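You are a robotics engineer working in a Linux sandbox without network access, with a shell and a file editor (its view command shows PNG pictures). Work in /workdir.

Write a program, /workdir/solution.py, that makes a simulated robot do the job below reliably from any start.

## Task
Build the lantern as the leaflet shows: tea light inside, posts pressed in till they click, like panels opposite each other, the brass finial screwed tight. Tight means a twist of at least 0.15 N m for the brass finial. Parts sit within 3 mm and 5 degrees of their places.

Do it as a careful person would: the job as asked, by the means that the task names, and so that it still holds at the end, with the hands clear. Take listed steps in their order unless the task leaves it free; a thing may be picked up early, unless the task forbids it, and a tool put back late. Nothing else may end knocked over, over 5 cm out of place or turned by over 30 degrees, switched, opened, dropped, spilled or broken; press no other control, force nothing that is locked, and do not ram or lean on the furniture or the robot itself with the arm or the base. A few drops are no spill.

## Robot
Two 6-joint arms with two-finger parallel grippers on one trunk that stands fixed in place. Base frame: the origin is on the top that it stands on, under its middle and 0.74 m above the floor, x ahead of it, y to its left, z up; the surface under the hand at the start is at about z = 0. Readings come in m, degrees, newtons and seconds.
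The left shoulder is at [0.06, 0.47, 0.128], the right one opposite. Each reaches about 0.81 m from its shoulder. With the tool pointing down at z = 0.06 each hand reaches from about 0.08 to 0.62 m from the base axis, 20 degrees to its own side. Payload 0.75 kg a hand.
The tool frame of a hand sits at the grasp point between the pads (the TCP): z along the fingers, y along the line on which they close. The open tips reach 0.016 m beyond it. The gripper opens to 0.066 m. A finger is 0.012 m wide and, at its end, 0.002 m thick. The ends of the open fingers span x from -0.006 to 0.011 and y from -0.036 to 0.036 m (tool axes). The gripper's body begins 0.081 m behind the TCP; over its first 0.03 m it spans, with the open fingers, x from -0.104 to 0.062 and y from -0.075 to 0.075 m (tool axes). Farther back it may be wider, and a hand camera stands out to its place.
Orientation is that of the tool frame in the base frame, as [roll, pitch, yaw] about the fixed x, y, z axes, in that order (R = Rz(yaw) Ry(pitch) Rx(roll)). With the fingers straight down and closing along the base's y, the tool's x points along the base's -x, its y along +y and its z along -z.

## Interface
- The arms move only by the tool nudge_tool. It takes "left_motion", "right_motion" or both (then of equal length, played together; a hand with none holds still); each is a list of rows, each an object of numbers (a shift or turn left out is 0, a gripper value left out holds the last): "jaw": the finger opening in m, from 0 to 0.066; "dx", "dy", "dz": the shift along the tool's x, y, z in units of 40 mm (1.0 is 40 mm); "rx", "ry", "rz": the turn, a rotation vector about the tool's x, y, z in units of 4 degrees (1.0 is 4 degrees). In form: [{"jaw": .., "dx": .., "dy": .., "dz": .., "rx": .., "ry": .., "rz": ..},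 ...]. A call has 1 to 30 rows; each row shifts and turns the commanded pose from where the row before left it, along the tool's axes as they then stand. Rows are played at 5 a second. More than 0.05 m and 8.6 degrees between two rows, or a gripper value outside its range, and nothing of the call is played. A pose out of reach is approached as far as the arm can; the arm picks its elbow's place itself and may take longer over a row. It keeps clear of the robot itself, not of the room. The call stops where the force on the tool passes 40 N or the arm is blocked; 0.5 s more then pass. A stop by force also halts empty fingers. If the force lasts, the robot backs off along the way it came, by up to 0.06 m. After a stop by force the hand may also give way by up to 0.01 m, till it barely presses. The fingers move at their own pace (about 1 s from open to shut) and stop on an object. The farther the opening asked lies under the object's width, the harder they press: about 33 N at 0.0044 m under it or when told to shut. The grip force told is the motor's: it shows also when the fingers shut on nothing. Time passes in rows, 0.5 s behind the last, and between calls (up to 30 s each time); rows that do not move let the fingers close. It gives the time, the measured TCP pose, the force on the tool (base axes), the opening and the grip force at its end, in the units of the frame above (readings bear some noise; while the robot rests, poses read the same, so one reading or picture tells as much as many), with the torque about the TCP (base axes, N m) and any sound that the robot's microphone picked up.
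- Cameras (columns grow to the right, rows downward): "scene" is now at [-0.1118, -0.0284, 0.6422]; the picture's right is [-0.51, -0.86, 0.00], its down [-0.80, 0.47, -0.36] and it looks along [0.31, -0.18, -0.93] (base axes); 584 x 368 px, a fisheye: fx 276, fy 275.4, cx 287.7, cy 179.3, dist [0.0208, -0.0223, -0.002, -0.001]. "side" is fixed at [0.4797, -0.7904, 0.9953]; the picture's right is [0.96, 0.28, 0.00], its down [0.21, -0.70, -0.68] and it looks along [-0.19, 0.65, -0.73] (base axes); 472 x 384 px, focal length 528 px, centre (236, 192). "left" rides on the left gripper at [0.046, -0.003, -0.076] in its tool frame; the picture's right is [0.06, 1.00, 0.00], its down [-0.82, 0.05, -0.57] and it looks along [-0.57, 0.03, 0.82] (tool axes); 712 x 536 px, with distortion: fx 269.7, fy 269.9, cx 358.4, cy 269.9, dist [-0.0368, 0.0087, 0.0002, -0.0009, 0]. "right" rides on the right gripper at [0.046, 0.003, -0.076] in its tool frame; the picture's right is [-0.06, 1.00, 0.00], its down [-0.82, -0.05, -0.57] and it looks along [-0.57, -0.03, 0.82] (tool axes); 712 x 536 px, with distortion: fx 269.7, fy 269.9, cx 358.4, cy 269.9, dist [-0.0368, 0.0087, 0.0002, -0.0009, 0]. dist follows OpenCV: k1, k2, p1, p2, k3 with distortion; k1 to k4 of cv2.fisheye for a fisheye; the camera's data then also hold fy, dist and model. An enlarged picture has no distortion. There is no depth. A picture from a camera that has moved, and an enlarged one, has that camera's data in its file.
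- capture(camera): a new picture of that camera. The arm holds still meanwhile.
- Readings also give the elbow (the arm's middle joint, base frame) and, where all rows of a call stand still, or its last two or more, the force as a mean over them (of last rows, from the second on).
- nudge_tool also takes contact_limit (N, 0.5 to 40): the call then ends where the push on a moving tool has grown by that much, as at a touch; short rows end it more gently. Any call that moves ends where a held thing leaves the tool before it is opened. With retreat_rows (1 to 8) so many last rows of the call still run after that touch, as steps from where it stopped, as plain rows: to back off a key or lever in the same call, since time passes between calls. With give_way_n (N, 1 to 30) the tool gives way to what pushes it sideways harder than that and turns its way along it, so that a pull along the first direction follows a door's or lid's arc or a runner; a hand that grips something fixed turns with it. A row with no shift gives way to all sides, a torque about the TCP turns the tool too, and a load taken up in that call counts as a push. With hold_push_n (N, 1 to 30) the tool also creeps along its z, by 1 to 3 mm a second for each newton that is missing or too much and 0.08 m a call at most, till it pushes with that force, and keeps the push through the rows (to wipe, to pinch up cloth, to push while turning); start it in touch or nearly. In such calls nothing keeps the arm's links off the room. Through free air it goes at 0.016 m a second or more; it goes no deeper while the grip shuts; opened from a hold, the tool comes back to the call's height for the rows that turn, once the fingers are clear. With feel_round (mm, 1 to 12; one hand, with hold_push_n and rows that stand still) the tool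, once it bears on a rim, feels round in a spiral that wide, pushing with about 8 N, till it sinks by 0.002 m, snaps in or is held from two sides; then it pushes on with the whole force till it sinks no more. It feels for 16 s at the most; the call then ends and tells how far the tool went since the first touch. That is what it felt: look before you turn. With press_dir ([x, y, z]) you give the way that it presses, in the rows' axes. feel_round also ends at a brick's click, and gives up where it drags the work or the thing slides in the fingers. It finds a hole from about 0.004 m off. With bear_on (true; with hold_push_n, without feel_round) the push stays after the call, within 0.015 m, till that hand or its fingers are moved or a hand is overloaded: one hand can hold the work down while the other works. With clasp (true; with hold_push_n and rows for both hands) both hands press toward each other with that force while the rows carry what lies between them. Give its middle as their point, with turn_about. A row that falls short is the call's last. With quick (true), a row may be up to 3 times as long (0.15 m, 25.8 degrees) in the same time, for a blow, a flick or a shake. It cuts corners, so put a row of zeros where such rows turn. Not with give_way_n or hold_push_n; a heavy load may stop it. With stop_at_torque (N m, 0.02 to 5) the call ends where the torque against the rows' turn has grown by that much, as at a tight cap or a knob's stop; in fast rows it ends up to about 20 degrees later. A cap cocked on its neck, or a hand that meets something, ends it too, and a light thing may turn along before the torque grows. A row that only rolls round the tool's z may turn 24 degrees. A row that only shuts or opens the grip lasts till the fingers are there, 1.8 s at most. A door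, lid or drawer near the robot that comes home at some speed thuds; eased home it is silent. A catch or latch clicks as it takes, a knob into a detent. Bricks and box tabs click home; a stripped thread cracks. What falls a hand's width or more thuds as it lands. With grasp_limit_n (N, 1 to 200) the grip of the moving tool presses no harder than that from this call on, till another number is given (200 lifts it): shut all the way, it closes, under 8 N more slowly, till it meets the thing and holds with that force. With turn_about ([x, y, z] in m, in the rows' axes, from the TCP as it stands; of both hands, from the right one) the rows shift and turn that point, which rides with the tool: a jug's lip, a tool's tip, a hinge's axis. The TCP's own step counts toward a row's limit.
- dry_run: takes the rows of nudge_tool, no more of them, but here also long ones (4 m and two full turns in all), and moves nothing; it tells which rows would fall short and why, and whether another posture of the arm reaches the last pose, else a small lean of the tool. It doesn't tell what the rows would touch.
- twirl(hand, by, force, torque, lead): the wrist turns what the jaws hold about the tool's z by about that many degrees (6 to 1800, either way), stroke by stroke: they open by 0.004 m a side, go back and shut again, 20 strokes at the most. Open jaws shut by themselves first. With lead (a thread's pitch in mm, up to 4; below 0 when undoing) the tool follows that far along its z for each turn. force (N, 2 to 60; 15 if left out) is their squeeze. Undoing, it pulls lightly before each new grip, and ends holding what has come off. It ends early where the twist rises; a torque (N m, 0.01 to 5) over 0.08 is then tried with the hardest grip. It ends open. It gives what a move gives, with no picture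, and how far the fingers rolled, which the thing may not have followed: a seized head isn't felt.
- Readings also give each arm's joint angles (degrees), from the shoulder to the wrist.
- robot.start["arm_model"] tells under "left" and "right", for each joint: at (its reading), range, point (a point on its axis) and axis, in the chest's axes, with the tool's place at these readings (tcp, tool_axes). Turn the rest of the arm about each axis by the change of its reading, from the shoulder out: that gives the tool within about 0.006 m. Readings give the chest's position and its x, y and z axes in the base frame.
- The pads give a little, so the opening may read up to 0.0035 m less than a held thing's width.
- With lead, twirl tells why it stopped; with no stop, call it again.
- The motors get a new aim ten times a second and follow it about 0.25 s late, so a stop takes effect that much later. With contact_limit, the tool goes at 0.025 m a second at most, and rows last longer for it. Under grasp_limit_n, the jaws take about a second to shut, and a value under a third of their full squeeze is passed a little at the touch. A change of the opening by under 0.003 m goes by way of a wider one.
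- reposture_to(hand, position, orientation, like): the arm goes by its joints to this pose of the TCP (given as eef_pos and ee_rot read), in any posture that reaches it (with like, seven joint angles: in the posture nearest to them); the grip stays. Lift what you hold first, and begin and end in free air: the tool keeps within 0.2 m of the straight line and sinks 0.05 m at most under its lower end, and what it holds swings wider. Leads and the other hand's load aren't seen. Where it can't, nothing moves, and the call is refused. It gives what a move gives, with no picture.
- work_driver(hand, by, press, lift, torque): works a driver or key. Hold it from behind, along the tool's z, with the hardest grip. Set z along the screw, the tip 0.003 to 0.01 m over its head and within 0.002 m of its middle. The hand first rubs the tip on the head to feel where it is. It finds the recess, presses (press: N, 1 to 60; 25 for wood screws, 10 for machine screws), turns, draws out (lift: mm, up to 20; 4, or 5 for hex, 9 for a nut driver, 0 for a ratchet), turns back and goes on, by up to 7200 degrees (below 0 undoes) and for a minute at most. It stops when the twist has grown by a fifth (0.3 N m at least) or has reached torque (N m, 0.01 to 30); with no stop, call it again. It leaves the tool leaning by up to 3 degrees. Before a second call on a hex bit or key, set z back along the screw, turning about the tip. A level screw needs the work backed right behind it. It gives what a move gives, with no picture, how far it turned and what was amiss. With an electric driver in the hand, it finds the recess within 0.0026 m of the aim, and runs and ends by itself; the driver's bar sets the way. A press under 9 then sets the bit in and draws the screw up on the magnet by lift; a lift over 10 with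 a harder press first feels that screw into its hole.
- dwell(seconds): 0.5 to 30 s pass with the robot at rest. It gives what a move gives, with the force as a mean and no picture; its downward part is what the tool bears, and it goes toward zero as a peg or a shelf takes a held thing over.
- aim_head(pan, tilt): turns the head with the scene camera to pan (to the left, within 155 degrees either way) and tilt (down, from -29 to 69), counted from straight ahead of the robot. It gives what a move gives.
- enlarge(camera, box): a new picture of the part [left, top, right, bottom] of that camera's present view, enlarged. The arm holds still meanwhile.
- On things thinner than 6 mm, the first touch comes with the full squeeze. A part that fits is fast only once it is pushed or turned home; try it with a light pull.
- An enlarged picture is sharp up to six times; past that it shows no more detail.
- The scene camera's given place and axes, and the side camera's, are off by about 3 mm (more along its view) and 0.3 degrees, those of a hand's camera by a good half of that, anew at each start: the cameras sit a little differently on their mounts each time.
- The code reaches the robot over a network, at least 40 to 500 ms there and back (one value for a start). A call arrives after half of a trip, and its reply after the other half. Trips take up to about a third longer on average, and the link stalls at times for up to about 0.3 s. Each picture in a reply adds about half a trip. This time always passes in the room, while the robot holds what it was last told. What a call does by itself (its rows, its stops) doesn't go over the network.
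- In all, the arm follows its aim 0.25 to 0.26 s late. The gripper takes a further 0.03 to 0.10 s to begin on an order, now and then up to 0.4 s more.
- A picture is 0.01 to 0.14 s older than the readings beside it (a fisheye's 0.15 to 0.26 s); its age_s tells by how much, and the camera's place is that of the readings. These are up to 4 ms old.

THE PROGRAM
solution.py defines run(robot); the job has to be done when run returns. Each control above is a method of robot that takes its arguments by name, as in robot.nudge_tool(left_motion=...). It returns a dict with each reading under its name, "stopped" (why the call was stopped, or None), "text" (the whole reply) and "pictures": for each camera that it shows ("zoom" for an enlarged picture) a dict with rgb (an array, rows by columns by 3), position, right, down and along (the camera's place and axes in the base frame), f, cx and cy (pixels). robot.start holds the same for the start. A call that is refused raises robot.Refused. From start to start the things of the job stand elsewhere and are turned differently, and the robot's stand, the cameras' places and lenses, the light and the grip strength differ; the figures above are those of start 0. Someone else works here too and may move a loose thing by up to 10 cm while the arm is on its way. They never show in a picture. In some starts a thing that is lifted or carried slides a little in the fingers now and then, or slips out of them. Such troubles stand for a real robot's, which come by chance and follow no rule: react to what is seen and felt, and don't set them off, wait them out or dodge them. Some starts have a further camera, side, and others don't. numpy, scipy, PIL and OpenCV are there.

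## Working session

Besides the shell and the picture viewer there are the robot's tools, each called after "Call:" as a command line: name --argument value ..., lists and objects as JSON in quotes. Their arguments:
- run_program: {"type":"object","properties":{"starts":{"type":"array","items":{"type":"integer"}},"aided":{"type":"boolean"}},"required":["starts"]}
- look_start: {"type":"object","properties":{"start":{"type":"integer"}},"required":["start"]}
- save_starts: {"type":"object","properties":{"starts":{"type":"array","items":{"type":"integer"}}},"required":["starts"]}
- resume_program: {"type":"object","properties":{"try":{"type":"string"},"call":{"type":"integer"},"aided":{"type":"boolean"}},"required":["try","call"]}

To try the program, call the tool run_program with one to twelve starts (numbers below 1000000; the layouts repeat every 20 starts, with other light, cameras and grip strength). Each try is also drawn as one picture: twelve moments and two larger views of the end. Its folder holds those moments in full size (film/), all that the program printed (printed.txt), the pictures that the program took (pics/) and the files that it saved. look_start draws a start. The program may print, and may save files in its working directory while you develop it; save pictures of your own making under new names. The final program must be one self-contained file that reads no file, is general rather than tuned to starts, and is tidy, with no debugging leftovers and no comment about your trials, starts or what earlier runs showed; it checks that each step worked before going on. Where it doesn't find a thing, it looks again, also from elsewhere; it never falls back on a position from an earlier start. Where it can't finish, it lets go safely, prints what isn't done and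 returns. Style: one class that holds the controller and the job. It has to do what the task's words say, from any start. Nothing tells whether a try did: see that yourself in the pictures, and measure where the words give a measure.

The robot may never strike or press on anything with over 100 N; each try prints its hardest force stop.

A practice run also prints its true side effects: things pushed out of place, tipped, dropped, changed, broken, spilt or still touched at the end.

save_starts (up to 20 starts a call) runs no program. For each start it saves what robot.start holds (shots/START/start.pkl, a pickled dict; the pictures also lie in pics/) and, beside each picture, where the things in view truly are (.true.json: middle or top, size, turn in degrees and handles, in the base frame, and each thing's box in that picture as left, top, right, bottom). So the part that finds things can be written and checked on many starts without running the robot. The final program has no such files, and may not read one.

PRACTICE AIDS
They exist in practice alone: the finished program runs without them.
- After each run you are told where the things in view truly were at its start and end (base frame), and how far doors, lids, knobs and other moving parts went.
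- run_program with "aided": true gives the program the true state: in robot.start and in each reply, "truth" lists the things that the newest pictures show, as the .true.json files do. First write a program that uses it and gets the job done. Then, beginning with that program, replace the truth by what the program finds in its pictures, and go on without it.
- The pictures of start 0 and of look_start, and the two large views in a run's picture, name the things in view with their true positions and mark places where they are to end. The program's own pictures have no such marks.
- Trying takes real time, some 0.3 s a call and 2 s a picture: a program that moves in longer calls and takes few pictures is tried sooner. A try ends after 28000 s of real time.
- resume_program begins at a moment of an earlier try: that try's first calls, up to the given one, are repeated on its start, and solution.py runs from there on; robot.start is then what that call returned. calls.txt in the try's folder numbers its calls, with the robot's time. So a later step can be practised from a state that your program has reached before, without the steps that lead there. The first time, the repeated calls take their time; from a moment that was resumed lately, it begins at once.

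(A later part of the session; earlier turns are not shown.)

```bash
cd /workdir; cat src/b_vision.py
```

```text
# ---------------------------------------------------------------------------- pictures

def lens_pose(picture):
    result = pose(picture["position"])
    axes = np.array([picture["right"], picture["down"], picture["along"]]).T
    result[:3, :3] = Rotation.from_matrix(axes).as_matrix()
    return result


def raw_pixels(picture, local):
    """Where points in the camera's frame lie in its plain, distorted picture."""
    side = np.linalg.norm(local[:, :2], axis=1, keepdims=True) + 1e-9
    angle = np.arctan2(side, local[:, 2:])
    first, second = picture.get("dist", (0, 0))[:2]
    radius = angle if picture.get("model") == "fisheye" else np.tan(np.minimum(angle, 1.1))
    radius = radius * (1 + first * radius ** 2 + second * radius ** 4)
    return local[:, :2] / side * radius * picture["f"] + [picture["cx"], picture["cy"]]


def pixels(view, points):
    local = (points - view.lens[:3, 3]) @ view.lens[:3, :3]
    return local[..., :2] / np.maximum(local[..., 2:], 1e-3) * view.f + view.centre


def rays(view, spots):
    flat = (spots - view.centre) / view.f
    return unit(np.concatenate([flat, np.ones_like(flat[..., :1])], -1))


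def on_plane(lens, directions, height=MAT):
    """Where rays of the camera meet a level plane, and after what length."""
    directions = directions @ lens[:3, :3].T
    lengths = (height - lens[2, 3]) / np.minimum(directions[..., 2], -1e-3)
    return lens[:3, 3] + directions * lengths[..., None], lengths


def sample(image, spots):
    spots = spots.astype(np.float32)
    return cv2.remap(image, spots[..., 0], spots[..., 1], cv2.INTER_LINEAR, borderMode=cv2.BORDER_REPLICATE)


def within(view, spots, margin=3):
    return ((spots > margin) & (spots < np.array(view.rgb.shape[1::-1]) - 1 - margin)).all(-1)


def disc(size):
    return cv2.getStructuringElement(cv2.MORPH_ELLIPSE, (int(size) | 1,) * 2)


def bare_mat(points, eye, margin=0.0):
    """Which points of the mat's plane are mat that the board's own fittings leave in sight."""
    def inside(where, solid, extra):
        low, high = solid.corners.min(0)[:2], solid.corners.max(0)[:2]
        return ((where[..., :2] > low - extra) & (where[..., :2] < high + extra)).all(-1)
    bare = inside(points, BOARD, -margin)
    for solid in (SHAPES["base"].solids[0], HOLDER, RACK):
        for share in (0, 0.018 / (eye[2] - MAT)):
            bare &= ~inside(points + (eye - points) * share, solid, margin)
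    return bare


def grid_lines(view):
    """Rays to points on the mat's bright lines, which way each line runs, their weights, and rays to the mat."""
    height, width = view.rgb.shape[:2]
    logs = np.log(view.rgb.astype(np.float32) + 8)
    coarse = rays(view, np.stack(np.meshgrid(np.arange(2, width, 4), np.arange(2, height, 4)), -1))
    ground, lengths = on_plane(view.lens, coarse)
    smooth = cv2.GaussianBlur(logs, (0, 0), 1.5)
    green, light = smooth[..., 1] - smooth[..., 0], smooth[..., 1]
    likely = bare_mat(ground, view.lens[:3, 3], 0.005) & (light[2::4, 2::4] > np.log(60))
    if likely.sum() < 50:
        return None
    level = np.percentile(green[2::4, 2::4][likely], 70)
    usual = np.median(light[2::4, 2::4][likely & (green[2::4, 2::4] > level - 0.03)])
    blur = max(1.0, view.f * 0.01 / np.median(lengths[likely]) / 14)
    mat = ((green > level - 0.06) & (light > usual - 0.5)).astype(np.uint8)
    mat = cv2.morphologyEx(mat, cv2.MORPH_CLOSE, disc(3 * blur))
    row, column = np.nonzero(cv2.erode(mat, disc(6 * blur)))
    grey = cv2.GaussianBlur(logs.mean(-1), (0, 0), blur)
    gx, gy, xx, yy, xy = [cv2.Sobel(grey, cv2.CV_32F, a, b)[row, column] / scale
                          for a, b, scale in ((1, 0, 8), (0, 1, 8), (2, 0, 4), (0, 2, 4), (1, 1, 4))]
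    spread = np.hypot((xx - yy) / 2, xy)
    bend = (xx + yy) / 2 - spread
    angle = 0.5 * np.arctan2(-2 * xy, yy - xx)
    across = np.c_[np.cos(angle), np.sin(angle)]
    offset = across * (-(gx * across[:, 0] + gy * across[:, 1]) / np.minimum(bend, -1e-9))[:, None]
    crest = np.flatnonzero((bend * blur ** 2 < -0.006) & (abs(offset).max(1) < 0.55) & (spread > -0.3 * bend))
    if len(crest) < 200:
        return None
    crest = np.random.default_rng(0).permutation(crest)[:6000]
    spots = np.c_[column, row][crest] + offset[crest]
    directions = rays(view, spots)
    planes = unit(np.cross(directions, rays(view, spots + across[crest, ::-1] * [-1, 1]))) @ view.lens[:3, :3].T
    square = abs(planes[:, :2]).min(1) < 0.22
    weights = np.minimum(bend[crest] / np.median(bend[crest]), 2.0)
    return SimpleNamespace(rays=directions[square], axes=abs(planes[square, :2]).argmax(1), weights=weights[square],
                           blur=blur, mat=coarse[cv2.erode(mat, disc(3))[2::4, 2::4] > 0])


def off_grid(values, axes):
    return (values - GRID_START[axes] + PITCH[axes] / 2) % PITCH[axes] - PITCH[axes] / 2


def grow_grid(view, lines, patch, middle):
    """Fits the camera's pose to a patch of grid lines and then, as it gets surer, to all of them."""
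    each, axes = np.arange(len(lines.axes)), lines.axes
    ground = on_plane(view.lens, lines.rays)[0]
    warps = np.stack(np.meshgrid(*[np.arange(-0.16, 0.161, 0.02)] * 2), -1).reshape(-1, 2)
    goal = np.zeros(len(axes))
    for axis in (0, 1):
        chosen = patch & (axes == axis)
        spans = (warps + np.eye(2)[axis]) @ (ground[chosen] - middle)[:, :2].T
        waves = np.exp(2j * np.pi * spans / PITCH[axis]) @ lines.weights[chosen]
        best = abs(waves).argmax()
        start = middle[axis] - off_grid(middle[axis] + np.angle(waves[best]) / 2 / np.pi * PITCH[axis], axis)
        goal[chosen] = start + spans[best]
    patch = patch & (abs(off_grid(goal, axes)) < 0.002)
    goal -= off_grid(goal, axes)
    lens, prior = view.lens, np.diag([0.02 ** -2] * 3 + [0.07 ** -2] * 3)
    certainty = prior
    for turn in range(14):
        ground, lengths = on_plane(lens, lines.rays)
        reach = ground - lens[:3, 3]
        pull = np.eye(3)[axes]
        pull[:, 2] = -reach[each, axes] / np.minimum(reach[:, 2], -0.005)
        slopes = np.c_[pull, np.cross(reach, pull)]
        noise = np.linalg.norm(pull, axis=1) * lengths / view.f * lines.blur
        if turn < 3:
            errors = ground[each, axes] - goal
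            weights = patch / (1 + (errors / 0.003) ** 2)
        else:
            errors = off_grid(ground[each, axes], axes)
            doubt = (slopes @ np.linalg.inv(certainty) * slopes).sum(1)
            weights = (doubt < MM ** 2) / (1 + errors ** 2 / ((0.6 * noise) ** 2 + doubt)) ** 2
        weights = weights * lines.weights / noise ** 2
        certainty = slopes.T @ (slopes * weights[:, None]) + prior
        lens = moved(lens, -np.linalg.solve(certainty, slopes.T @ (weights * errors) + prior @ gap(view.lens, lens)))
    return lens, np.linalg.inv(certainty), np.mean(abs(errors) < np.minimum(0.8 * noise, MM))


def locate(view, squares=0):
    """The camera's true pose and its covariance, from the mat's grid.

    The pose in view.lens must be right to half a square, or to so many squares more; then the mat's outline decides.
    """
    lines = grid_lines(view)
    if lines is None or len(lines.axes) < 150:
        return None
    ground, lengths = on_plane(view.lens, lines.rays)
    seeds = ground[::max(1, len(ground) // 60)]
    near = np.linalg.norm(ground - seeds[:, None], axis=2) < 0.025
    merits = np.minimum(*[near @ (lines.weights * (lines.axes == axis) * lengths) for axis in (0, 1)])
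    for _ in range(4):
        best = merits.argmax()
        lens, covariance, agreeing = grow_grid(view, lines, near[best], seeds[best])
        if agreeing > 0.7:
            break
        merits = merits * (np.linalg.norm(seeds - seeds[best], axis=1) > 0.03)
    else:
        return None
    if squares:
        mat = on_plane(lens, lines.mat[::max(1, len(lines.mat) // 3000)])[0]
        steps = range(-squares, squares + 1)
        shifts = np.array([(x * PITCH[0], y * PITCH[1], 0) for x in steps for y in steps])
        lens[:3, 3] += shifts[np.argmax([bare_mat(mat + shift, lens[:3, 3] + shift).sum() for shift in shifts])]
    return lens, covariance


def edge_image(view):
    """The picture without the grid's thin lines, in tones whose steps weigh alike in light and shade."""
    line = view.f * 0.0011 / max(view.lens[2, 3] * 1.2, 0.1) + 2.5
    tones = cv2.GaussianBlur(np.sqrt(view.rgb.astype(np.float32) + 4), (0, 0), 0.7)
    return cv2.morphologyEx(tones, cv2.MORPH_OPEN, disc(line))


def edges_near(view, form, frame, spread):
    """For each edge point of a shape in sight: the picture's steps across it, and how the pose moves it."""
    eye = view.lens[:3, 3]
    local_eye = carry(inverse(frame), eye)
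    facing = np.einsum("nkj,nj->nk", form.faces, unit(local_eye - form.points))
    crease = (form.faces[:, 0] * form.faces[:, 1]).sum(1)
    drawn = (facing.max(1) > 0) & ((facing.min(1) < 0) | (crease < 0.6) | (crease > 0.9999))
    points = carry(frame, form.points)
    chosen = np.flatnonzero(drawn & within(view, pixels(view, points)))
    chosen = chosen[in_sight(form.points[chosen], local_eye, form.solids)]
    chosen = chosen[in_sight(points[chosen], eye, view.screens)]
    if len(chosen) < 8:
        return None
    points, outline = points[chosen], facing[chosen].min(1) < 0
    spots = pixels(view, points)
    along = unit(pixels(view, points + form.tangents[chosen] @ frame[:3, :3].T * 1e-4) - spots)
    across = along[:, ::-1] * [1, -1]
    pull = np.stack([((pixels(view, points + 1e-5 * axis) - spots) * across).sum(1) / 1e-5 for axis in np.eye(3)], 1)
    slopes = np.c_[pull, np.cross(points - frame[:3, 3], pull)]
    reach = int(np.clip(3 * np.linalg.norm(slopes @ spread, axis=1).max(), 5, 70))
    offsets = np.arange(-reach - 2, reach + 3)
    line = spots[:, None] + offsets[:, None] * across[:, None]
    profile = sum(sample(view.tones, line + shift * along[:, None]) for shift in (-2, 0, 2)) / 3
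    steps = np.sqrt(((profile[:, 2:] - profile[:, :-2]) ** 2).mean(2))
    before, here, after = steps[:, :-2], steps[:, 1:-1], steps[:, 2:]
    places = offsets[2:-2] + (before - after) / np.minimum(2 * (before + after - 2 * here), -1e-6)
    strengths = np.where(outline[:, None], here / (here + 1.5), 0.4 * here / (here + 0.4))
    outward = np.sign((pull * (form.faces[chosen].sum(1) @ frame[:3, :3].T)).sum(1))
    brighter = (profile[:, 3:-1] - profile[:, 1:-3]).sum(2) * outward[:, None] > 0
    strengths = np.where(brighter | ~(outline & form.dark[chosen])[:, None], strengths, np.minimum(strengths, 0.25))
    strengths = strengths * ((here >= before) & (here > after))
    best = np.argsort(-strengths / (1 + (offsets[2:-2] / reach) ** 2), 1)[:, :4]
    return slopes, np.take_along_axis(places, best, 1).clip(-99, 99), np.take_along_axis(strengths, best, 1)


def fit(form, guess, spread, views):
    """The pose near the guess at which the shape's edges lie on the pictures' edges.

    The columns of spread are the likely errors of the guess.  A random search that narrows down comes first and
    least squares end it.  The result holds the pose, how well the edges match (0 to 1) and the covariance.
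    """
    random = np.random.default_rng(0)
    mean, root = np.zeros(6), np.eye(6)
    for stage in range(5):
        frame, start = moved(guess, spread @ mean), mean
        found = [edges_near(view, form, frame, spread @ root) for view in views]
        found = [each for each in found if each]
        if not found:
            return SimpleNamespace(pose=guess, match=0.0, points=0, covariance=spread @ spread.T)
        slopes, places, strengths = [np.concatenate(column) for column in zip(*found)]
        slopes = slopes @ spread
        if stage < 3:
            some = random.permutation(len(slopes))[:300]
            for _ in range(3):
                trials = mean + random.standard_normal((300, 6)) @ root.T
                slack = 1.0 + 0.4 * np.linalg.norm(slopes[some] @ root, axis=1)
                misses = (((trials - start) @ slopes[some].T)[..., None] - places[some]) / slack[:, None]
                scores = (strengths[some] / (1 + misses ** 2)).max(2).mean(1) - 0.002 * (trials ** 2).sum(1)
                best = trials[np.argsort(-scores)[:20]]
                mean = best.mean(0)
                root = np.linalg.cholesky(0.85 * np.cov(best.T) + 0.15 * root @ root.T)
            continue
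        for _ in range(4):
            misses = places - (slopes @ (mean - start))[:, None]
            votes = strengths / (1 + (misses / 1.2) ** 2) ** 2
            nearest = votes.argmax(1)[:, None]
            weights = np.take_along_axis(votes * strengths, nearest, 1)[:, 0]
            certainty = slopes.T @ (slopes * weights[:, None]) * 0.5 + np.eye(6)
            pull = 0.5 * slopes.T @ (weights * np.take_along_axis(misses, nearest, 1)[:, 0]) - mean
            mean = mean + np.linalg.solve(certainty, pull)
        root = np.linalg.cholesky(np.linalg.inv(certainty))
    return SimpleNamespace(pose=moved(guess, spread @ mean), points=len(slopes),
                           match=(strengths / (1 + (misses / 1.5) ** 2)).max(1).mean(),
                           covariance=spread @ root @ root.T @ spread.T)


def doubt(shifts, turns, axes=np.eye(4), about=(0, 0, 0)):
    """A spread for fit(): errors in mm and degrees along some axes, turning about a point beside the origin."""
    spread = np.zeros((6, 6))
    spread[:3, :3] = axes[:3, :3] * np.array(shifts) * MM
    spread[3:, 3:] = axes[:3, :3] * np.array(turns) * DEG
    spread[:3, 3:] = np.cross(about, spread[3:, 3:].T).T
    return spread
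```

```bash
cd /workdir; cat src/c_arm.py
```

```text
# ---------------------------------------------------------------------------- the controller

JOINT_AXES = np.eye(3)[[2, 1, 1, 2, 1, 2]]
JOINT_RANGE = np.array([[-170, -88, 9, -110, 10, -168], [170, 78, 160, 110, 122, 168]]) * DEG
FRICTION = np.array([0.34, 0.39, 0.33, 0.12, 0.12, 0.26]) * DEG
STIFFNESS = np.array([70, 200, 220, 25, 75, 12])
LEVERS = np.array([0.55, 0.55, 0.4, 0.25, 0.25, 0.2])
WIDEST = 0.066
BACK = 0.045
AWAY = 0.02
HOVER = 0.01


def grasp(yaw, tilt, at=(0, 0, 0)):
    """The tool's pose with its pads at a point and its fingers leaning from straight down toward a bearing."""
    result = pose(turn=(0, 0, yaw)) @ pose(turn=(0, 180 - tilt, 0))
    result[:3, 3] = at - result[:3, :3] @ PAD
    return result


def reachable(joints):
    return ((joints > JOINT_RANGE[0]) & (joints < JOINT_RANGE[1])).all()


def new_part(kind, frame=None):
    """A part of the kit: its pose if known, its pose in the tool's frame while held, and in the base's once fitted."""
    return SimpleNamespace(kind=kind, shape=SHAPES[kind], pose=frame, hold=None, seat=None)


class Unfinished(Exception):
    """The job can't go on."""


class Mishap(Exception):
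    """A step went wrong, and is worth another try."""


class Lantern:
    def __init__(self, robot):
        self.robot = robot
        self.readings = dict(robot.start)
        self.plain = dict(robot.start["pictures"])
        self.stand = np.eye(4)
        self.scene = None
        self.parts = {}
        self.steps = list(STEPS)
        self.clicks = 0
        self.arms = {hand: self.describe_arm(hand) for hand in HANDS}

    def ask(self, control, **arguments):
        reply = getattr(self.robot, control)(**arguments)
        self.readings.update(reply)
        heard = str(reply.get("heard", ""))
        self.clicks += heard.count("snap") - heard.count("pop")
        if "commanded pose is now the measured one" in reply["text"]:
            for hand in HANDS:
                if hand + "_motion" in arguments or hand == arguments.get("hand"):
                    self.arms[hand].aim, self.arms[hand].planned = self.read_pose(hand), None
        return reply

    # ------------------------------------------------------------------------ the arms' model

    def describe_arm(self, hand):
        model = self.robot.start["arm_model"][hand]
        points = np.array([model["point"][joint] for joint in (1, 3, 5)] + [model["tcp"]])
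        upper, fore, tool = np.linalg.norm(np.diff(points, axis=0), axis=1)
        errors = np.tile([0.8 * MM] * 3 + [0.1 * DEG] * 3, (8, 1))
        errors[0], errors[7] = [5 * MM] * 3 + [0.6 * DEG] * 3, [1.7 * MM] * 3 + [0.2 * DEG] * 3
        errors[1:7, 3:] += JOINT_AXES * DEG
        read = self.read_pose(hand)
        return SimpleNamespace(shoulder=points[0] + self.readings["chest position"], lengths=(upper, fore, tool),
                               mount=inverse(read) @ lens_pose(self.plain[hand]), aim=read, planned=None,
                               sag=np.zeros(6), way=np.zeros(6),
                               error_sizes=errors.ravel(), errors=np.zeros((8, 6)), sightings=[], held=None)

    def read_pose(self, hand):
        turn = Rotation.from_euler("xyz", self.readings[hand + "_ee_rot"], degrees=True).as_rotvec(degrees=True)
        return pose(self.readings[hand + "_eef_pos"], turn)

    def links(self, hand, joints):
        """The frames of the arm's foot, its six joints and the tool, as the motors reckon them."""
        upper, fore, tool = self.arms[hand].lengths
        frames = [pose(self.arms[hand].shoulder)]
        for angle, axis, length in zip(joints, JOINT_AXES, (0, 0, upper, fore, 0, 0)):
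            frames.append(frames[-1] @ pose(UP * length, axis * angle / DEG))
        return frames + [frames[-1] @ pose(UP * tool)]

    def joints(self, hand, read):
        upper, fore, tool = self.arms[hand].lengths
        x, y, z = read[:3, 3] - tool * read[:3, 2] - self.arms[hand].shoulder
        waist = np.arctan2(y, x)
        elbow = np.arccos(np.clip((x * x + y * y + z * z - upper ** 2 - fore ** 2) / (2 * upper * fore), -1, 1))
        shoulder = np.arctan2(np.hypot(x, y), z) - np.arctan2(fore * np.sin(elbow), upper + fore * np.cos(elbow))
        wrist = (pose(turn=(0, -(shoulder + elbow) / DEG, 0)) @ pose(turn=(0, 0, -waist / DEG)) @ read)[:3, :3]
        return np.array([waist, shoulder, elbow, np.arctan2(wrist[1, 2], wrist[0, 2]),
                         np.arccos(np.clip(wrist[2, 2], -1, 1)), np.arctan2(wrist[2, 1], -wrist[2, 0])])

    def warp(self, hand, frames):
        """What turns a read pose into the true one in the board's frame, at this posture."""
        result = self.stand
        for frame, error in zip(frames, self.arms[hand].errors):
            result = result @ frame @ moved(np.eye(4), error) @ inverse(frame)
        return result

    def tool_at(self, hand, joints):
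        frames = self.links(hand, joints)
        return self.warp(hand, frames[:7]) @ frames[7]

    def posture(self, hand):
        return self.joints(hand, self.read_pose(hand))

    def tool(self, hand):
        return self.tool_at(hand, self.posture(hand))

    def posture_for(self, hand, tool, rounds=3):
        """The joint readings at which the tool truly has this pose."""
        joints = self.joints(hand, inverse(self.stand) @ tool)
        for _ in range(rounds):
            joints = self.joints(hand, inverse(self.warp(hand, self.links(hand, joints)[:7])) @ tool)
        return joints

    def lens_frames(self, hand, read_lens):
        return self.links(hand, self.joints(hand, read_lens @ inverse(self.arms[hand].mount)))[:7] + [read_lens]

    def calibrate(self, hand, read_lens, true_lens, covariance):
        """Adds a sighting of the grid and finds the small errors of the links that explain all sightings best."""
        arm = self.arms[hand]
        noise = np.linalg.inv(np.linalg.cholesky(covariance + np.diag([0.35 * MM] * 3 + [0.07 * DEG] * 3) ** 2))
        frames = self.lens_frames(hand, read_lens)
        slopes = np.hstack([doubt([1 / MM] * 3, [1 / DEG] * 3, self.stand @ frame,
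                                  self.stand[:3, :3] @ (frame - read_lens)[:3, 3]) for frame in frames])
        arm.sightings.append((frames, true_lens, noise, noise @ slopes * arm.error_sizes))
        slopes = np.vstack([sighting[3] for sighting in arm.sightings])
        for _ in range(2):
            misses = np.concatenate([noise @ gap(self.warp(hand, frames) @ frames[7], seen)
                                     for frames, seen, noise, _ in arm.sightings])
            step = np.linalg.solve(slopes.T @ slopes + np.eye(48), slopes.T @ misses - arm.errors.ravel() / arm.error_sizes)
            arm.errors = arm.errors + (step * arm.error_sizes).reshape(8, 6)

    # ------------------------------------------------------------------------ moving

    def rows(self, hand, aims):
        rows, arm = [], self.arms[hand]
        for aim in aims:
            step = gap(arm.aim, aim)
            count = int(max(np.linalg.norm(step[:3]) / 0.045, np.linalg.norm(step[3:]) / (8 * DEG))) + 1
            for _ in range(count):
                local = (step.reshape(2, 3) / count) @ arm.aim[:3, :3] / [[0.04], [4 * DEG]]
                rows.append(dict(zip(("dx", "dy", "dz", "rx", "ry", "rz"), local.ravel().tolist())))
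                arm.aim = moved(arm.aim, step / count)
        return rows

    def play(self, hand, aims, jaw=None):
        rows = self.rows(hand, aims)
        if jaw is not None:
            rows[0]["jaw"] = float(jaw)
        for first in range(0, len(rows), 30):
            stopped = self.ask("nudge_tool", **{hand + "_motion": rows[first:first + 30]})["stopped"]
            if stopped:
                self.arms[hand].aim, self.arms[hand].planned = self.read_pose(hand), None
                raise Mishap(f"the {hand} arm was stopped: {stopped}")

    def follow(self, hand, path, jaw=None, gain=0.7, push=0):
        """Moves through postures, aiming beyond each by what friction, weight and a push hold the joints back.

        The gain tells how much of the miss at the end is put down to weight; it is nought where things may touch.
        """
        arm, aims = self.arms[hand], []
        for before, joints in zip([self.posture(hand) if arm.planned is None else arm.planned, *path], path):
            arm.way = np.clip(arm.way + (joints - before) / (0.06 * DEG), -1, 1)
            aims.append(self.links(hand, joints + arm.sag + FRICTION * arm.way + push)[7])
        arm.planned = path[-1]
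        self.play(hand, aims, jaw)
        arm.sag = np.clip(arm.sag + gain * np.clip(path[-1] - self.posture(hand), -DEG, DEG), -2.5 * DEG, 2.5 * DEG)

    def line(self, hand, start, goal, pace):
        """Postures along a straight line of the tool, so far apart, ending gently."""
        step = gap(start, goal)
        count = int(max(np.linalg.norm(step[:3]), 0.2 * np.linalg.norm(step[3:])) / pace) + 1
        shares = [*np.arange(1, count) / count, *([1 - 0.3 / count] if count > 1 else []), 1]
        return [self.posture_for(hand, moved(start, step * share)) for share in shares]

    def glide(self, hand, goal, pace=0.012, **options):
        self.follow(hand, self.line(hand, self.tool(hand), goal, pace), **options)

    def approach(self, hand, goal, back, point=PAD, short=0.0, slack=1.2 * MM, tries=4):
        """Comes to a pose, or a share short of it, from some way back and with every joint sliding.

        That can be repeated closely, so it is done again until a point of the tool arrives where it should.
        """
        end = self.posture_for(hand, goal)
        run = end - self.posture_for(hand, pose(back) @ goal)
        run = np.copysign(np.maximum(abs(run), 0.25 * DEG), run)
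        path = [end - run * (short + share * (1 - short)) for share in (1, 1, 0.65, 0.35, 0.15, 0)]
        for _ in range(tries):
            self.follow(hand, path, gain=0.55)
            miss = carry(self.tool(hand), point) - carry(self.tool_at(hand, path[-1]), point)
            self.note('near', np.round(miss * 1000, 1), gmm(self.tool_at(hand, path[-1]), self.tool(hand))[3:])
            if np.linalg.norm(miss * [1, 1, 0.7]) < slack:
                return True
        return False

    def bear_down(self, hand, goal, point, force):
        """Stays at a pose and pushes straight down at a point of the tool, with about this force."""
        joints = self.posture_for(hand, goal)
        frames = self.links(hand, joints)
        levers = [np.cross(frame[:3, :3] @ axis, carry(frames[7], point) - frame[:3, 3])[2]
                  for frame, axis in zip(frames[1:], JOINT_AXES)]
        self.follow(hand, [joints] * 2, gain=0, push=-force * np.array(levers) / STIFFNESS)

    def rest(self, hand, jaw=None):
        """Aims where the arm is, so that it neither creeps nor presses."""
        self.arms[hand].planned, self.arms[hand].way = None, np.zeros(6)
        self.follow(hand, [self.posture(hand)], jaw, gain=0)

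    def roll(self, hand, angle, pace, **options):
        """Turns the last joint alone, by so much a row, and tells whether something stopped it."""
        arm, count = self.arms[hand], int(np.ceil(abs(angle) / pace))
        stopped = self.ask("nudge_tool", **{hand + "_motion": [{"rz": angle / count / 4}] * count}, **options)["stopped"]
        if stopped:
            arm.aim, arm.planned = self.read_pose(hand), None
        else:
            arm.aim, arm.planned = arm.aim @ pose(turn=(0, 0, angle)), arm.planned + np.eye(6)[5] * angle * DEG
        return bool(stopped)

    def set_jaw(self, hand, opening, **options):
        return self.ask("nudge_tool", **{hand + "_motion": [{"jaw": float(opening)}]}, **options)

    # ------------------------------------------------------------------------ keeping clear

    def fixtures(self):
        pedestals = [placed([PEDESTAL], self.stand @ pose(arm.shoulder * [1, 1, 0]))[0] for arm in self.arms.values()]
        return placed([TABLE, BOARD, HOLDER, RACK] + SURROUNDINGS, np.eye(4)) + placed(MAST, self.stand) + pedestals

    def part_solids(self, without=()):
        return [solid for name, part in self.parts.items() if name not in without and part.pose is not None
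                for solid in placed(part.shape.solids, part.pose)]

    def arm_solids(self, hand, lens=True):
        opening, joints = self.readings[hand + "_width"], self.posture(hand)
        frames = self.links(hand, joints)
        gripper = finger(opening, 1) + finger(opening, -1) + PALM + [LENS] * lens
        return (placed(gripper, self.tool_at(hand, joints))
                + placed([prism(-35, 335, 84)], self.stand @ frames[2]) + placed([prism(-35, 335, 84)], self.stand @ frames[3]))

    def obstacles(self, hand, without=()):
        other = HANDS[hand == "left"]
        return self.fixtures() + self.part_solids((*without, self.arms[hand].held)) + self.arm_solids(other)

    def hand_skin(self, opening, load=None):
        """Points on the gripper, and on what it holds, with the room that each needs."""
        blade = FINGER_SKIN + [0, opening / 2, 0]
        points = np.r_[blade, blade * [1, -1, 1], PALM_SKIN]
        room = np.interp(points[:, 2], (-0.08, 0.0), (0.005, 0.002))
        if load is not None:
            points, room = np.r_[points, load], np.r_[room, np.zeros(len(load))]
        return points, room

    def clearance(self, hand, joints, tool, skin, solids):
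        """How far the gripper and the forearm stay from the solids."""
        frames = self.links(hand, joints)
        forearm = carry(self.stand, np.linspace(frames[3][:3, 3], frames[5][:3, 3], 9))
        points, room = np.r_[carry(tool, skin[0]), forearm], np.r_[skin[1], np.full(9, 0.045)]
        near = [solid for solid, far in zip(solids, distances(points[::16], solids).min(0)) if far < 0.11]
        return min((distances(points, near).min(1) - room).min(), 0.05) if near else 0.05

    def load_skin(self, hand):
        part = self.parts.get(self.arms[hand].held)
        return carry(part.hold, part.shape.skin) if part else None

    def route(self, hand, goal, jaw):
        """Postures that lead to a pose by the joints, rising on the way as far as they must to keep clear."""
        start, end = self.posture(hand), self.posture_for(hand, goal)
        skin = self.hand_skin(max(jaw, self.readings[hand + "_width"]), self.load_skin(hand))
        solids = self.obstacles(hand)

        def room(joints):
            tool = self.tool_at(hand, joints)
            return self.clearance(hand, joints, tool, skin, solids), tool[:3, 3]

        def between(first, second, pace):
            count = int(np.linalg.norm((second - first) * LEVERS) / pace) + 1
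            return list(np.linspace(first, second, count + 1)[1:])

        def free(first, second):
            path = between(first, second, 0.02)
            for joints in path[1::3] + path[0::3] + path[2::3]:
                clear, at = room(joints)
                if clear < min(0.02, *[0.8 * near - 2 * MM + 0.1 * np.linalg.norm(at - there) for near, there in ends]):
                    return False
            return True

        def lifts(joints):
            read = self.links(hand, joints)[7]
            inward = unit((self.arms[hand].shoulder - read[:3, 3]) * [1, 1, 0])
            lifted = [self.joints(hand, pose((UP + back * inward) * height) @ read)
                      for height in (0.02, 0.045, 0.075, 0.11, 0.16, 0.22) for back in (0, 0.6)]
            lifted += [joints + np.array([0, -1, 0, 0, 1, 0]) * angle * DEG for angle in (6, 12, 20, 30)]
            return [joints] + [each for each in lifted if reachable(each) and free(joints, each)]

        ends = [room(start), room(end)]
        vias = (start, end)
        if not free(*vias):
            ups, downs = lifts(start), lifts(end)
            pairs = sorted([(up, down) for up in ups for down in downs],
                           key=lambda pair: np.linalg.norm((np.array(pair) - [start, end]) * LEVERS, axis=1).sum())
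            vias = next((pair for pair in pairs if free(*pair)), None)
            if vias is None:
                return None
        path = [start] + between(start, vias[0], 0.02) + between(*vias, 0.04) + between(vias[1], end, 0.02)
        while len(path) > 1 and np.allclose(path[-1], end):
            path.pop()
        return path[1:] + [end + 0.3 * (path[-1] - end), end]

    def travel(self, hand, goal, jaw=None):
        path = self.route(hand, goal, jaw or 0)
        if path is None:
            raise Unfinished(f"the {hand} arm finds no clear way")
        self.follow(hand, path, jaw)

    def parking(self, hand):
        side = 1 if hand == "left" else -1
        return self.stand @ grasp(-10 * side, 0, self.arms[hand].shoulder + [0.22, -0.02 * side, 0.14])

    def park(self, hand):
        if np.linalg.norm(gap(self.tool(hand), self.parking(hand))[:3]) > 0.03:
            self.travel(hand, self.parking(hand))

    # ------------------------------------------------------------------------ looking

    def look(self, camera, target, span):
        """An enlarged picture, so many pixels of the plain one wide, around a place."""
        plain = self.plain[camera]
        height, width = plain["rgb"].shape[:2]
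        lens = self.scene if camera == "scene" else self.tool(camera) @ self.arms[camera].mount
        half = np.array([span, span if camera == "scene" else span * height / width]) / 2
        middle = np.clip(raw_pixels(plain, carry(inverse(lens), [target]))[0], half, np.array([width, height]) - half)
        box = [int(round(edge)) for edge in np.r_[middle - half, middle + half]]
        picture = self.ask("enlarge", camera=camera, box=box)["pictures"]["zoom"]
        view = SimpleNamespace(rgb=picture["rgb"], f=picture["f"], centre=np.array([picture["cx"], picture["cy"]]) - 0.5,
                               lens=lens, camera=camera, located=False)
        if camera != "scene":
            read = lens_pose(picture)
            view.lens = self.warp(camera, self.lens_frames(camera, read)) @ read
            sure = len(self.arms[camera].sightings) >= 3
            found = locate(view, 0 if sure else 3)
            if found and (not sure or (abs(gap(view.lens, found[0])) < [4 * MM] * 3 + [DEG] * 3).all()):
                self.calibrate(camera, read, *found)
                view.lens, view.located = found[0], True
            view.posture = self.joints(camera, read @ inverse(self.arms[camera].mount))
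        view.tones = edge_image(view)
        view.robot = [solid for hand in HANDS for solid in self.arm_solids(hand, hand != camera)]
        return view

    def measure(self, name, guess, spread, views):
        others = placed([BOARD, HOLDER, RACK], np.eye(4)) + self.part_solids([name])
        for view in views:
            view.screens = others + view.robot
        return fit(self.parts[name].shape, guess, spread, views)

    def find_board(self):
        """Finds the green mat in the scene camera's view, and with its grid the camera's true pose."""
        for pan, tilt in ((0, 62), (12, 56), (-12, 66)):
            self.ask("aim_head", pan=pan, tilt=tilt)
            self.plain["scene"] = self.ask("capture", camera="scene")["pictures"]["scene"]
            self.scene = read = lens_pose(self.plain["scene"])
            view = self.look("scene", on_plane(read, UP)[0], 280)
            logs = np.log(cv2.GaussianBlur(view.rgb.astype(np.float32), (0, 0), 2) + 8)
            green = (logs[..., 1] - logs[..., 0]) * (logs[..., 1] > np.log(60)) - (logs[..., 1] <= np.log(60))
            cells = np.stack(np.meshgrid(np.arange(-0.5, 0.5, 0.004), np.arange(-0.6, 0.6, 0.004), [MAT], indexing="ij"), -1)[:, :, 0]
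            pattern = cells[90:185, 65:235]
            pattern = bare_mat(pattern, UP * 99).astype(np.float32)
            trials = []
            for yaw in range(-15, 16, 3):
                frame = pose((0.3, 0, 0), (0, 0, yaw))
                flat = sample(np.clip(green, *np.percentile(green, (35, 92))).astype(np.float32), pixels(view, carry(frame, cells)))
                _, score, _, (column, row) = cv2.minMaxLoc(cv2.matchTemplate(flat, pattern, cv2.TM_CCOEFF))
                trials.append((score, yaw, frame @ pose(((row - 90) * 0.004, (column - 65) * 0.004, 0))))
            view.lens = inverse(max(trials)[2]) @ read
            found = locate(view, 2)
            if found:
                self.scene = view.lens = found[0]
                origin = on_plane(read, unit(inverse(self.scene)[:3, 3]), 0.0)[0]
                self.stand = inverse(pose(origin, (0, 0, yaw_of(read @ inverse(self.scene)))))
                self.parts["base"] = new_part("base", pose(UP * MAT))
                self.parts["base"].seat = np.eye(4)
                view.robot = []
                base = self.measure("base", pose(UP * MAT), doubt((2, 2, 0.1), (0.05, 0.05, 1)), [view])
                if base.match > 0.2:
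                    self.parts["base"].pose = base.pose
                    return view
        raise Unfinished("the board is not in sight")
```

```bash
cd /workdir; cat src/d_plan.py src/f_job.py
```

```text
    # ------------------------------------------------------------------------ planning grips

    def opening_for(self, name):
        return min(self.parts[name].shape.width + 0.016, WIDEST)

    def grips(self, name, frame):
        """The tool's poses in the frame of a part that has this pose, in groups of like ones, the best group first."""
        form = self.parts[name].shape
        if lean_of(frame) > LYING:
            height = form.grips[0][1] * MM
            waist = carry(frame, UP * np.clip(height, 0.010, 0.05))
            waist[2] = max(waist[2], floor_at(waist) + 0.0125)
            bearing = np.arctan2(frame[1, 2], frame[0, 2]) / DEG
            return [[inverse(frame) @ grasp(bearing + flip, tilt, waist)]
                    for flip, tilt in ((180, 52), (0, -42), (180, 40), (0, 0), (180, 0), (0, 25), (180, 25), (0, -25), (180, -25))]
        groups = []
        for tilt, height in form.grips:
            tips = 0.007 * np.cos(tilt * DEG) + max(0.007 * np.sin(tilt * DEG), -0.005 * np.sin(tilt * DEG))
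            groups.append([grasp(yaw, tilt, UP * (height * MM + tips)) for yaw in np.arange(form.turns) * 360 / form.turns])
        return groups

    def strain(self, hand, tool, back, lift, skin, solids, limit):
        """How awkward it is to have the tool here, to draw it back and to raise it, if that is under the limit."""
        joints = self.joints(hand, inverse(self.stand) @ tool)
        if not reachable(joints):
            return None
        poses = [tool] + [tool @ pose(UP * -share * back) for share in (0.2, 0.55, 1)]
        poses += [raised(tool, height) for height in np.linspace(0, lift, int(lift / 0.03) + 2)[1:]]
        error = inverse(self.warp(hand, self.links(hand, joints)[:7]))
        postures = np.array([self.joints(hand, error @ each) for each in poses])
        _, _, elbow, roll, pitch, twist = postures.T / DEG
        effort = ((max(0, 45 - elbow.min()) / 25) ** 2 + (abs(roll).max() / 70) ** 2
                  + (max(0, 35 - pitch.min()) / 15) ** 2 + (abs(twist).max() / 170) ** 4)
        if effort > limit or not reachable(postures):
            return None
        room = []
        for joints, each in zip(postures, poses):
            room.append(self.clearance(hand, joints, each, skin, solids))
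            if room[-1] < 0:
                return None
        effort += 2 * max(0, 1 - min(room[1:]) / 0.008)
        return effort if effort < limit else None

    def easiest(self, hand, name, tools, back, lift, solids, limit=np.inf):
        """The least strain of these poses of the tool at a part, and which of them has it."""
        skin, best = self.hand_skin(self.opening_for(name)), None
        for index, tool in enumerate(tools):
            strain = self.strain(hand, tool, back, lift, skin, solids, best[0] if best else limit)
            best = best if strain is None else (strain, index)
        return best

    def plan(self, name, start, goals, rise, solids, groups=None, limit=np.inf):
        """The hand and grip that suit both taking a part at one pose and setting it down at one of some others."""
        best, form = None, self.parts[name].shape
        for rank, grips in enumerate(groups or self.grips(name, start)):
            if distances(carry(grips[0], PALM_SKIN), form.solids).min() < 0.005:
                continue
            for hand in HANDS:
                spare = (best.strain if best else limit) - 0.15 * rank
                take = self.easiest(hand, name, [start @ grip for grip in grips], BACK, form.lift, solids, spare)
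                put = take and self.easiest(hand, name, [goal @ grips[take[1]] for goal in goals], AWAY, rise, solids,
                                            spare - take[0])
                if put:
                    best = SimpleNamespace(name=name, hand=hand, grip=grips[take[1]], goal=goals[put[1]],
                                           strain=take[0] + put[0] + 0.15 * rank)
        return best

    def site(self, name):
        """The solids that will stand about when a part's turn comes, and the pose of its seat."""
        kinds = [kind for kind, _ in self.steps]
        turn, base = kinds.index(self.parts[name].kind), self.parts["base"].pose
        gone = [other for other, part in self.parts.items() if part.kind in kinds[:turn] and part.seat is None]
        built = [solid for kind, seat in self.steps[:turn] for solid in placed(SHAPES[kind].solids, base @ seat)]
        return self.fixtures() + self.part_solids([name, *gone]) + built, base @ self.steps[turn][1]

    def plan_fitting(self, name, start, limit=np.inf):
        """A plan that ends with the part in its seat."""
        part, (solids, seat) = self.parts[name], self.site(name)
        rise = part.shape.rims[0] + HOVER
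        if lean_of(start) > LYING and part.kind != "post":
            return None
        if part.kind != "finial":
            return self.plan(name, start, turned(seat, part.shape.turns), rise, solids, limit=limit)
        # The wrist screws it on, so it is held along its axis; that leans a little if the arm is too short otherwise.
        for lean, most in ((0, 3), (1.5, 3), (3, 4), (4.5, limit)):
            axes = [unit(np.cross(seat[:3, 3] - carry(self.stand, arm.shoulder), UP)) for arm in self.arms.values()]
            goals = [goal for axis in axes for goal in turned(moved(seat, np.r_[0, 0, 0, axis * lean * DEG]), 6)]
            plan = self.plan(name, start, goals, rise, solids, self.grips(name, start)[:1], most)
            if plan:
                return plan
        return None

    def free_spots(self, name, solids):
        """Level places with room around them that both arms reach, the best first."""
        spots = np.array([(x, y, 0) for x in np.arange(-0.2, 0.17, 0.02) for y in np.arange(-0.26, 0.27, 0.02)])
        spots[:, 2] = floor_at(spots)
        size = np.linalg.norm(self.parts[name].shape.corners - self.parts[name].shape.corners.mean(0), axis=1).max()
        low, high = [distances(spots + UP * height, solids[2:]).min(1) for height in (0.008, 0.1)]
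        reach = np.max([np.linalg.norm(spots - carry(self.stand, arm.shoulder), axis=1) for arm in self.arms.values()], 0)
        level = abs(distances(spots, [BOARD_SIDES])[:, 0]) > size + 0.004
        merit = np.minimum(low - size, 0.04) + np.minimum(high, 0.1) - 0.4 * np.maximum(reach, 0.55)
        merit[~level | (low < size + 0.012)] = -np.inf
        chosen = []
        while len(chosen) < 6 and merit.max() > -np.inf:
            chosen.append(spots[merit.argmax()])
            merit[np.linalg.norm(spots - chosen[-1], axis=1) < 0.06] = -np.inf
        return chosen

    def plan_detour(self, name, start, solids, again=True):
        """A plan that sets the part down somewhere from where it is easier to go on: upright, if it lies."""
        part, lean = self.parts[name], lean_of(start)
        leans = [0] if lean < LYING else [lean] if part.kind == "post" else [max(0, lean - 94), *[lean] * again]
        spots = self.free_spots(name, solids + self.site(name)[0][2:])
        for lean, spot in [(lean, spot) for lean in leans for spot in spots]:
            goals = [resting(part.shape, spot, yaw, lean) for yaw in range(0, 360, 30)]
            for _ in range(1 if lean < LYING else 6):
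                plan = self.plan(name, start, goals, HOVER, solids)
                if not plan:
                    break
                after = plan.goal if lean > LYING else resting(part.shape, spot, yaw_of(plan.goal), 0)
                if self.plan_fitting(name, after, 4) or (lean > LYING and again and self.plan_detour(name, after, solids, False)):
                    return plan
                goals = [goal for goal in goals if abs(gap(goal, plan.goal)).max() > 0.6]
        return None

    # ------------------------------------------------------------------------ taking and setting down

    def holding(self, hand):
        width = self.parts[self.arms[hand].held].shape.width
        return max(width - 0.004, 0.0006) < self.readings[hand + "_width"] < width + 0.004

    def take(self, plan):
        hand, name = plan.hand, plan.name
        part, arm = self.parts[name], self.arms[hand]
        self.park(HANDS[hand == "left"])
        self.travel(hand, part.pose @ plan.grip @ pose(UP * -BACK), self.opening_for(name))
        self.confirm(name, hand)
        tool = part.pose @ plan.grip
        if lean_of(part.pose) < 4:
            tool = pose(carry(tool, PAD), (0, 0, yaw_of(part.pose))) @ pose(-carry(plan.grip, PAD)) @ plan.grip
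        self.glide(hand, tool @ pose(UP * -0.012))
        self.approach(hand, tool, tool[:3, 2] * -0.008, slack=1.5 * MM)
        self.set_jaw(hand, 0)
        arm.held, part.hold = name, pose(carry(inverse(self.tool(hand)), tool[:3, 3]) * [1, 0, 1]) @ inverse(plan.grip)
        self.note('gripped', gmm(tool, self.tool(hand)), self.readings[hand + "_width"])
        if not self.holding(hand):
            raise Mishap(f"the fingers missed the {name}")
        self.glide(hand, raised(self.tool(hand), part.shape.lift), 0.006)

    def confirm(self, name, hand):
        part = self.parts[name]
        view = self.look(hand, carry(part.pose, part.shape.corners.mean(0)), 420)
        spread = doubt((1, 1, 0.3), (1, 1, 1.5)) if part.shape.lift > 0.03 else doubt((3, 3, 0.5), (1, 1, 5))
        part.pose = self.measure(name, part.pose, spread, [view]).pose

    def move_base(self, frame):
        """Notes where the base is, with all that is fitted to it."""
        for part in self.parts.values():
            if part.seat is not None:
                part.pose = frame @ part.seat

    def inspect(self, hand):
        """Measures how the held part sits in the fingers and where its seat is, in the same pictures."""
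        name, base = self.arms[hand].held, self.parts["base"]
        part = self.parts[name]
        foot = (self.tool(hand) @ part.hold)[:3, 3]
        views = [self.look(hand, foot, 440), self.look("scene", foot * [0.5, 0.5, 1] + UP * 0.02, 110)]
        tool = self.tool(hand)
        part.pose = tool @ part.hold
        seen = self.measure(name, part.pose, doubt((2, 1, 2), (1.5, 3, 1.5), tool, carry(tool, PAD) - foot), views)
        part.pose, part.hold = seen.pose, inverse(tool) @ seen.pose
        roof = self.parts["roof"]
        if roof.seat is None:
            self.move_base(self.measure("base", base.pose, doubt((2, 2, 0.1), (0.05, 0.05, 1.5)), views).pose)
            return base.pose @ self.steps[0][1]
        self.move_base(self.measure("roof", roof.pose, doubt((2, 2, 0.3), (0.1, 0.1, 1.5)), views).pose @ inverse(roof.seat))
        return base.pose @ self.steps[0][1]

    def height(self, hand, goal):
        return (self.tool(hand) @ self.parts[self.arms[hand].held].hold - goal)[2, 3]

    def lower(self, hand, goal, start, end, pace):
        """Takes the held part straight from one height over a pose to another, and tells how far it stays above that."""
        grip = inverse(self.parts[self.arms[hand].held].hold)
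        heights = np.linspace(start, end, int(abs(end - start) / pace) + 2)
        self.follow(hand, [self.posture_for(hand, raised(goal, height) @ grip) for height in heights], gain=0)
        return self.height(hand, goal) - end

    def let_go(self, hand):
        name = self.arms[hand].held
        self.parts[name].pose = self.tool(hand) @ self.parts[name].hold
        self.rest(hand)
        self.set_jaw(hand, self.opening_for(name))
        self.draw_back(hand)

    def draw_back(self, hand):
        self.arms[hand].held = None
        tool, skin, solids = self.tool(hand), self.hand_skin(self.readings[hand + "_width"]), self.obstacles(hand)
        back = AWAY
        for farther in (0.035, 0.05):
            end = tool @ pose(UP * -farther)
            joints = self.posture_for(hand, end)
            if not reachable(joints) or self.clearance(hand, joints, end, skin, solids) < 0.001:
                break
            back = farther
        self.glide(hand, tool @ pose(UP * -back), 0.008)

    def insert(self, plan):
        hand, part = plan.hand, self.parts[plan.name]
        turn = inverse(self.parts["base"].pose @ self.steps[0][1]) @ plan.goal
        self.travel(hand, raised(plan.goal, part.shape.rims[0] + HOVER) @ inverse(part.hold))
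        goal = self.inspect(hand) @ turn
        for rim in part.shape.rims:
            for attempt in range(16):
                if attempt % 4 == 3:
                    self.lower(hand, goal, rim, rim + 0.005, 0.004)
                    goal = self.inspect(hand) @ turn
                stray = min(attempt // 2, 4) * 0.2 * MM * np.array([np.cos(2.4 * attempt), np.sin(2.4 * attempt), 0])
                aim = pose(stray) @ goal
                self.approach(hand, raised(aim, rim) @ inverse(part.hold), UP * 0.006, part.hold[:3, 3], 0.3, 1.0 * MM)
                aimed = gmm(goal, self.tool(hand) @ part.hold)
                short = self.lower(hand, aim, rim + 0.0005, rim - 0.004, 0.0016)
                self.note('TRY', plan.name, rim, aimed, gmm(goal, self.tool(hand) @ part.hold), self.readings[hand + "_wrist_force"], 'IN' if short < 0.002 else 'blocked')
                if short < 0.002 or part.kind == "finial":
                    break
            else:
                raise Unfinished(f"the {plan.name} doesn't go in")
        if part.kind == "finial":
            return
        clicks = self.clicks
        self.lower(hand, goal, rim - 0.004, -0.001, 0.004)
        self.note('down', gmm(goal, self.tool(hand) @ part.hold), self.readings[hand + "_wrist_force"])
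        for force in (6, 12, 18, 24) if part.kind == "post" else (4,):
            if self.clicks > clicks:
                break
            self.bear_down(hand, goal @ inverse(part.hold), part.hold[:3, 3], force)
            self.note('pressed', force, gmm(goal, self.tool(hand) @ part.hold), self.readings[hand + "_wrist_force"])
        self.let_go(hand)

    def press_posts(self):
        """Presses on the roof over each post, till all that were knocked loose have clicked home again."""
        skin = self.hand_skin(0)
        for force, (x, y) in [(force, corner) for force in (10, 16, 22) for corner in CORNERS]:
            if self.clicks >= len(CORNERS):
                return
            spot = carry(self.parts["roof"].pose, np.array([42 * x, 42 * y, 8.1 + 7]) * MM)
            tools = [grasp(yaw, tilt, spot + UP * 0.004) for tilt in (0, 15, 30) for yaw in range(0, 360, 30)]
            solids = self.fixtures() + self.part_solids()
            strain, hand, tool = min([(self.strain(hand, tool, 0.01, 0.02, skin, solids, np.inf) or np.inf, hand, tool)
                                      for hand in HANDS for tool in tools], key=lambda option: option[0])
            self.note('PRESS', x, y, force, hand, mm(tool), round(strain, 1), self.clicks)
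            self.park(HANDS[hand == "left"])
            self.set_jaw(hand, 0)
            self.travel(hand, raised(tool, 0.015))
            self.approach(hand, tool, UP * 0.006, slack=2.5 * MM)
            self.glide(hand, raised(tool, -0.005), 0.002, gain=0)
            self.bear_down(hand, self.tool(hand), PAD, force)
            self.note('pressed', gmm(tool, self.tool(hand)), self.readings[hand + "_wrist_force"], self.clicks)
            self.glide(hand, raised(tool, 0.015), 0.006)

    def fit_next(self):
        kind, seat = self.steps[0]
        plan = None
        for name, part in self.parts.items():
            if part.kind == kind and part.seat is None:
                plan = self.plan_fitting(name, part.pose, plan.strain if plan else np.inf) or plan
        part, base = self.parts[plan.name], self.parts["base"]
        self.note('PLAN', plan.name, plan.hand, mm(part.pose @ plan.grip), round(plan.strain, 1))
        self.take(plan)
        self.insert(plan)
        self.steps.pop(0)
        part.seat, part.pose = seat, base.pose @ seat
        if kind == "post":
            base.shape = joined(base.shape, self.parts.pop(plan.name).shape, seat)
        self.check(str(len(self.steps)))
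        return plan.hand
```

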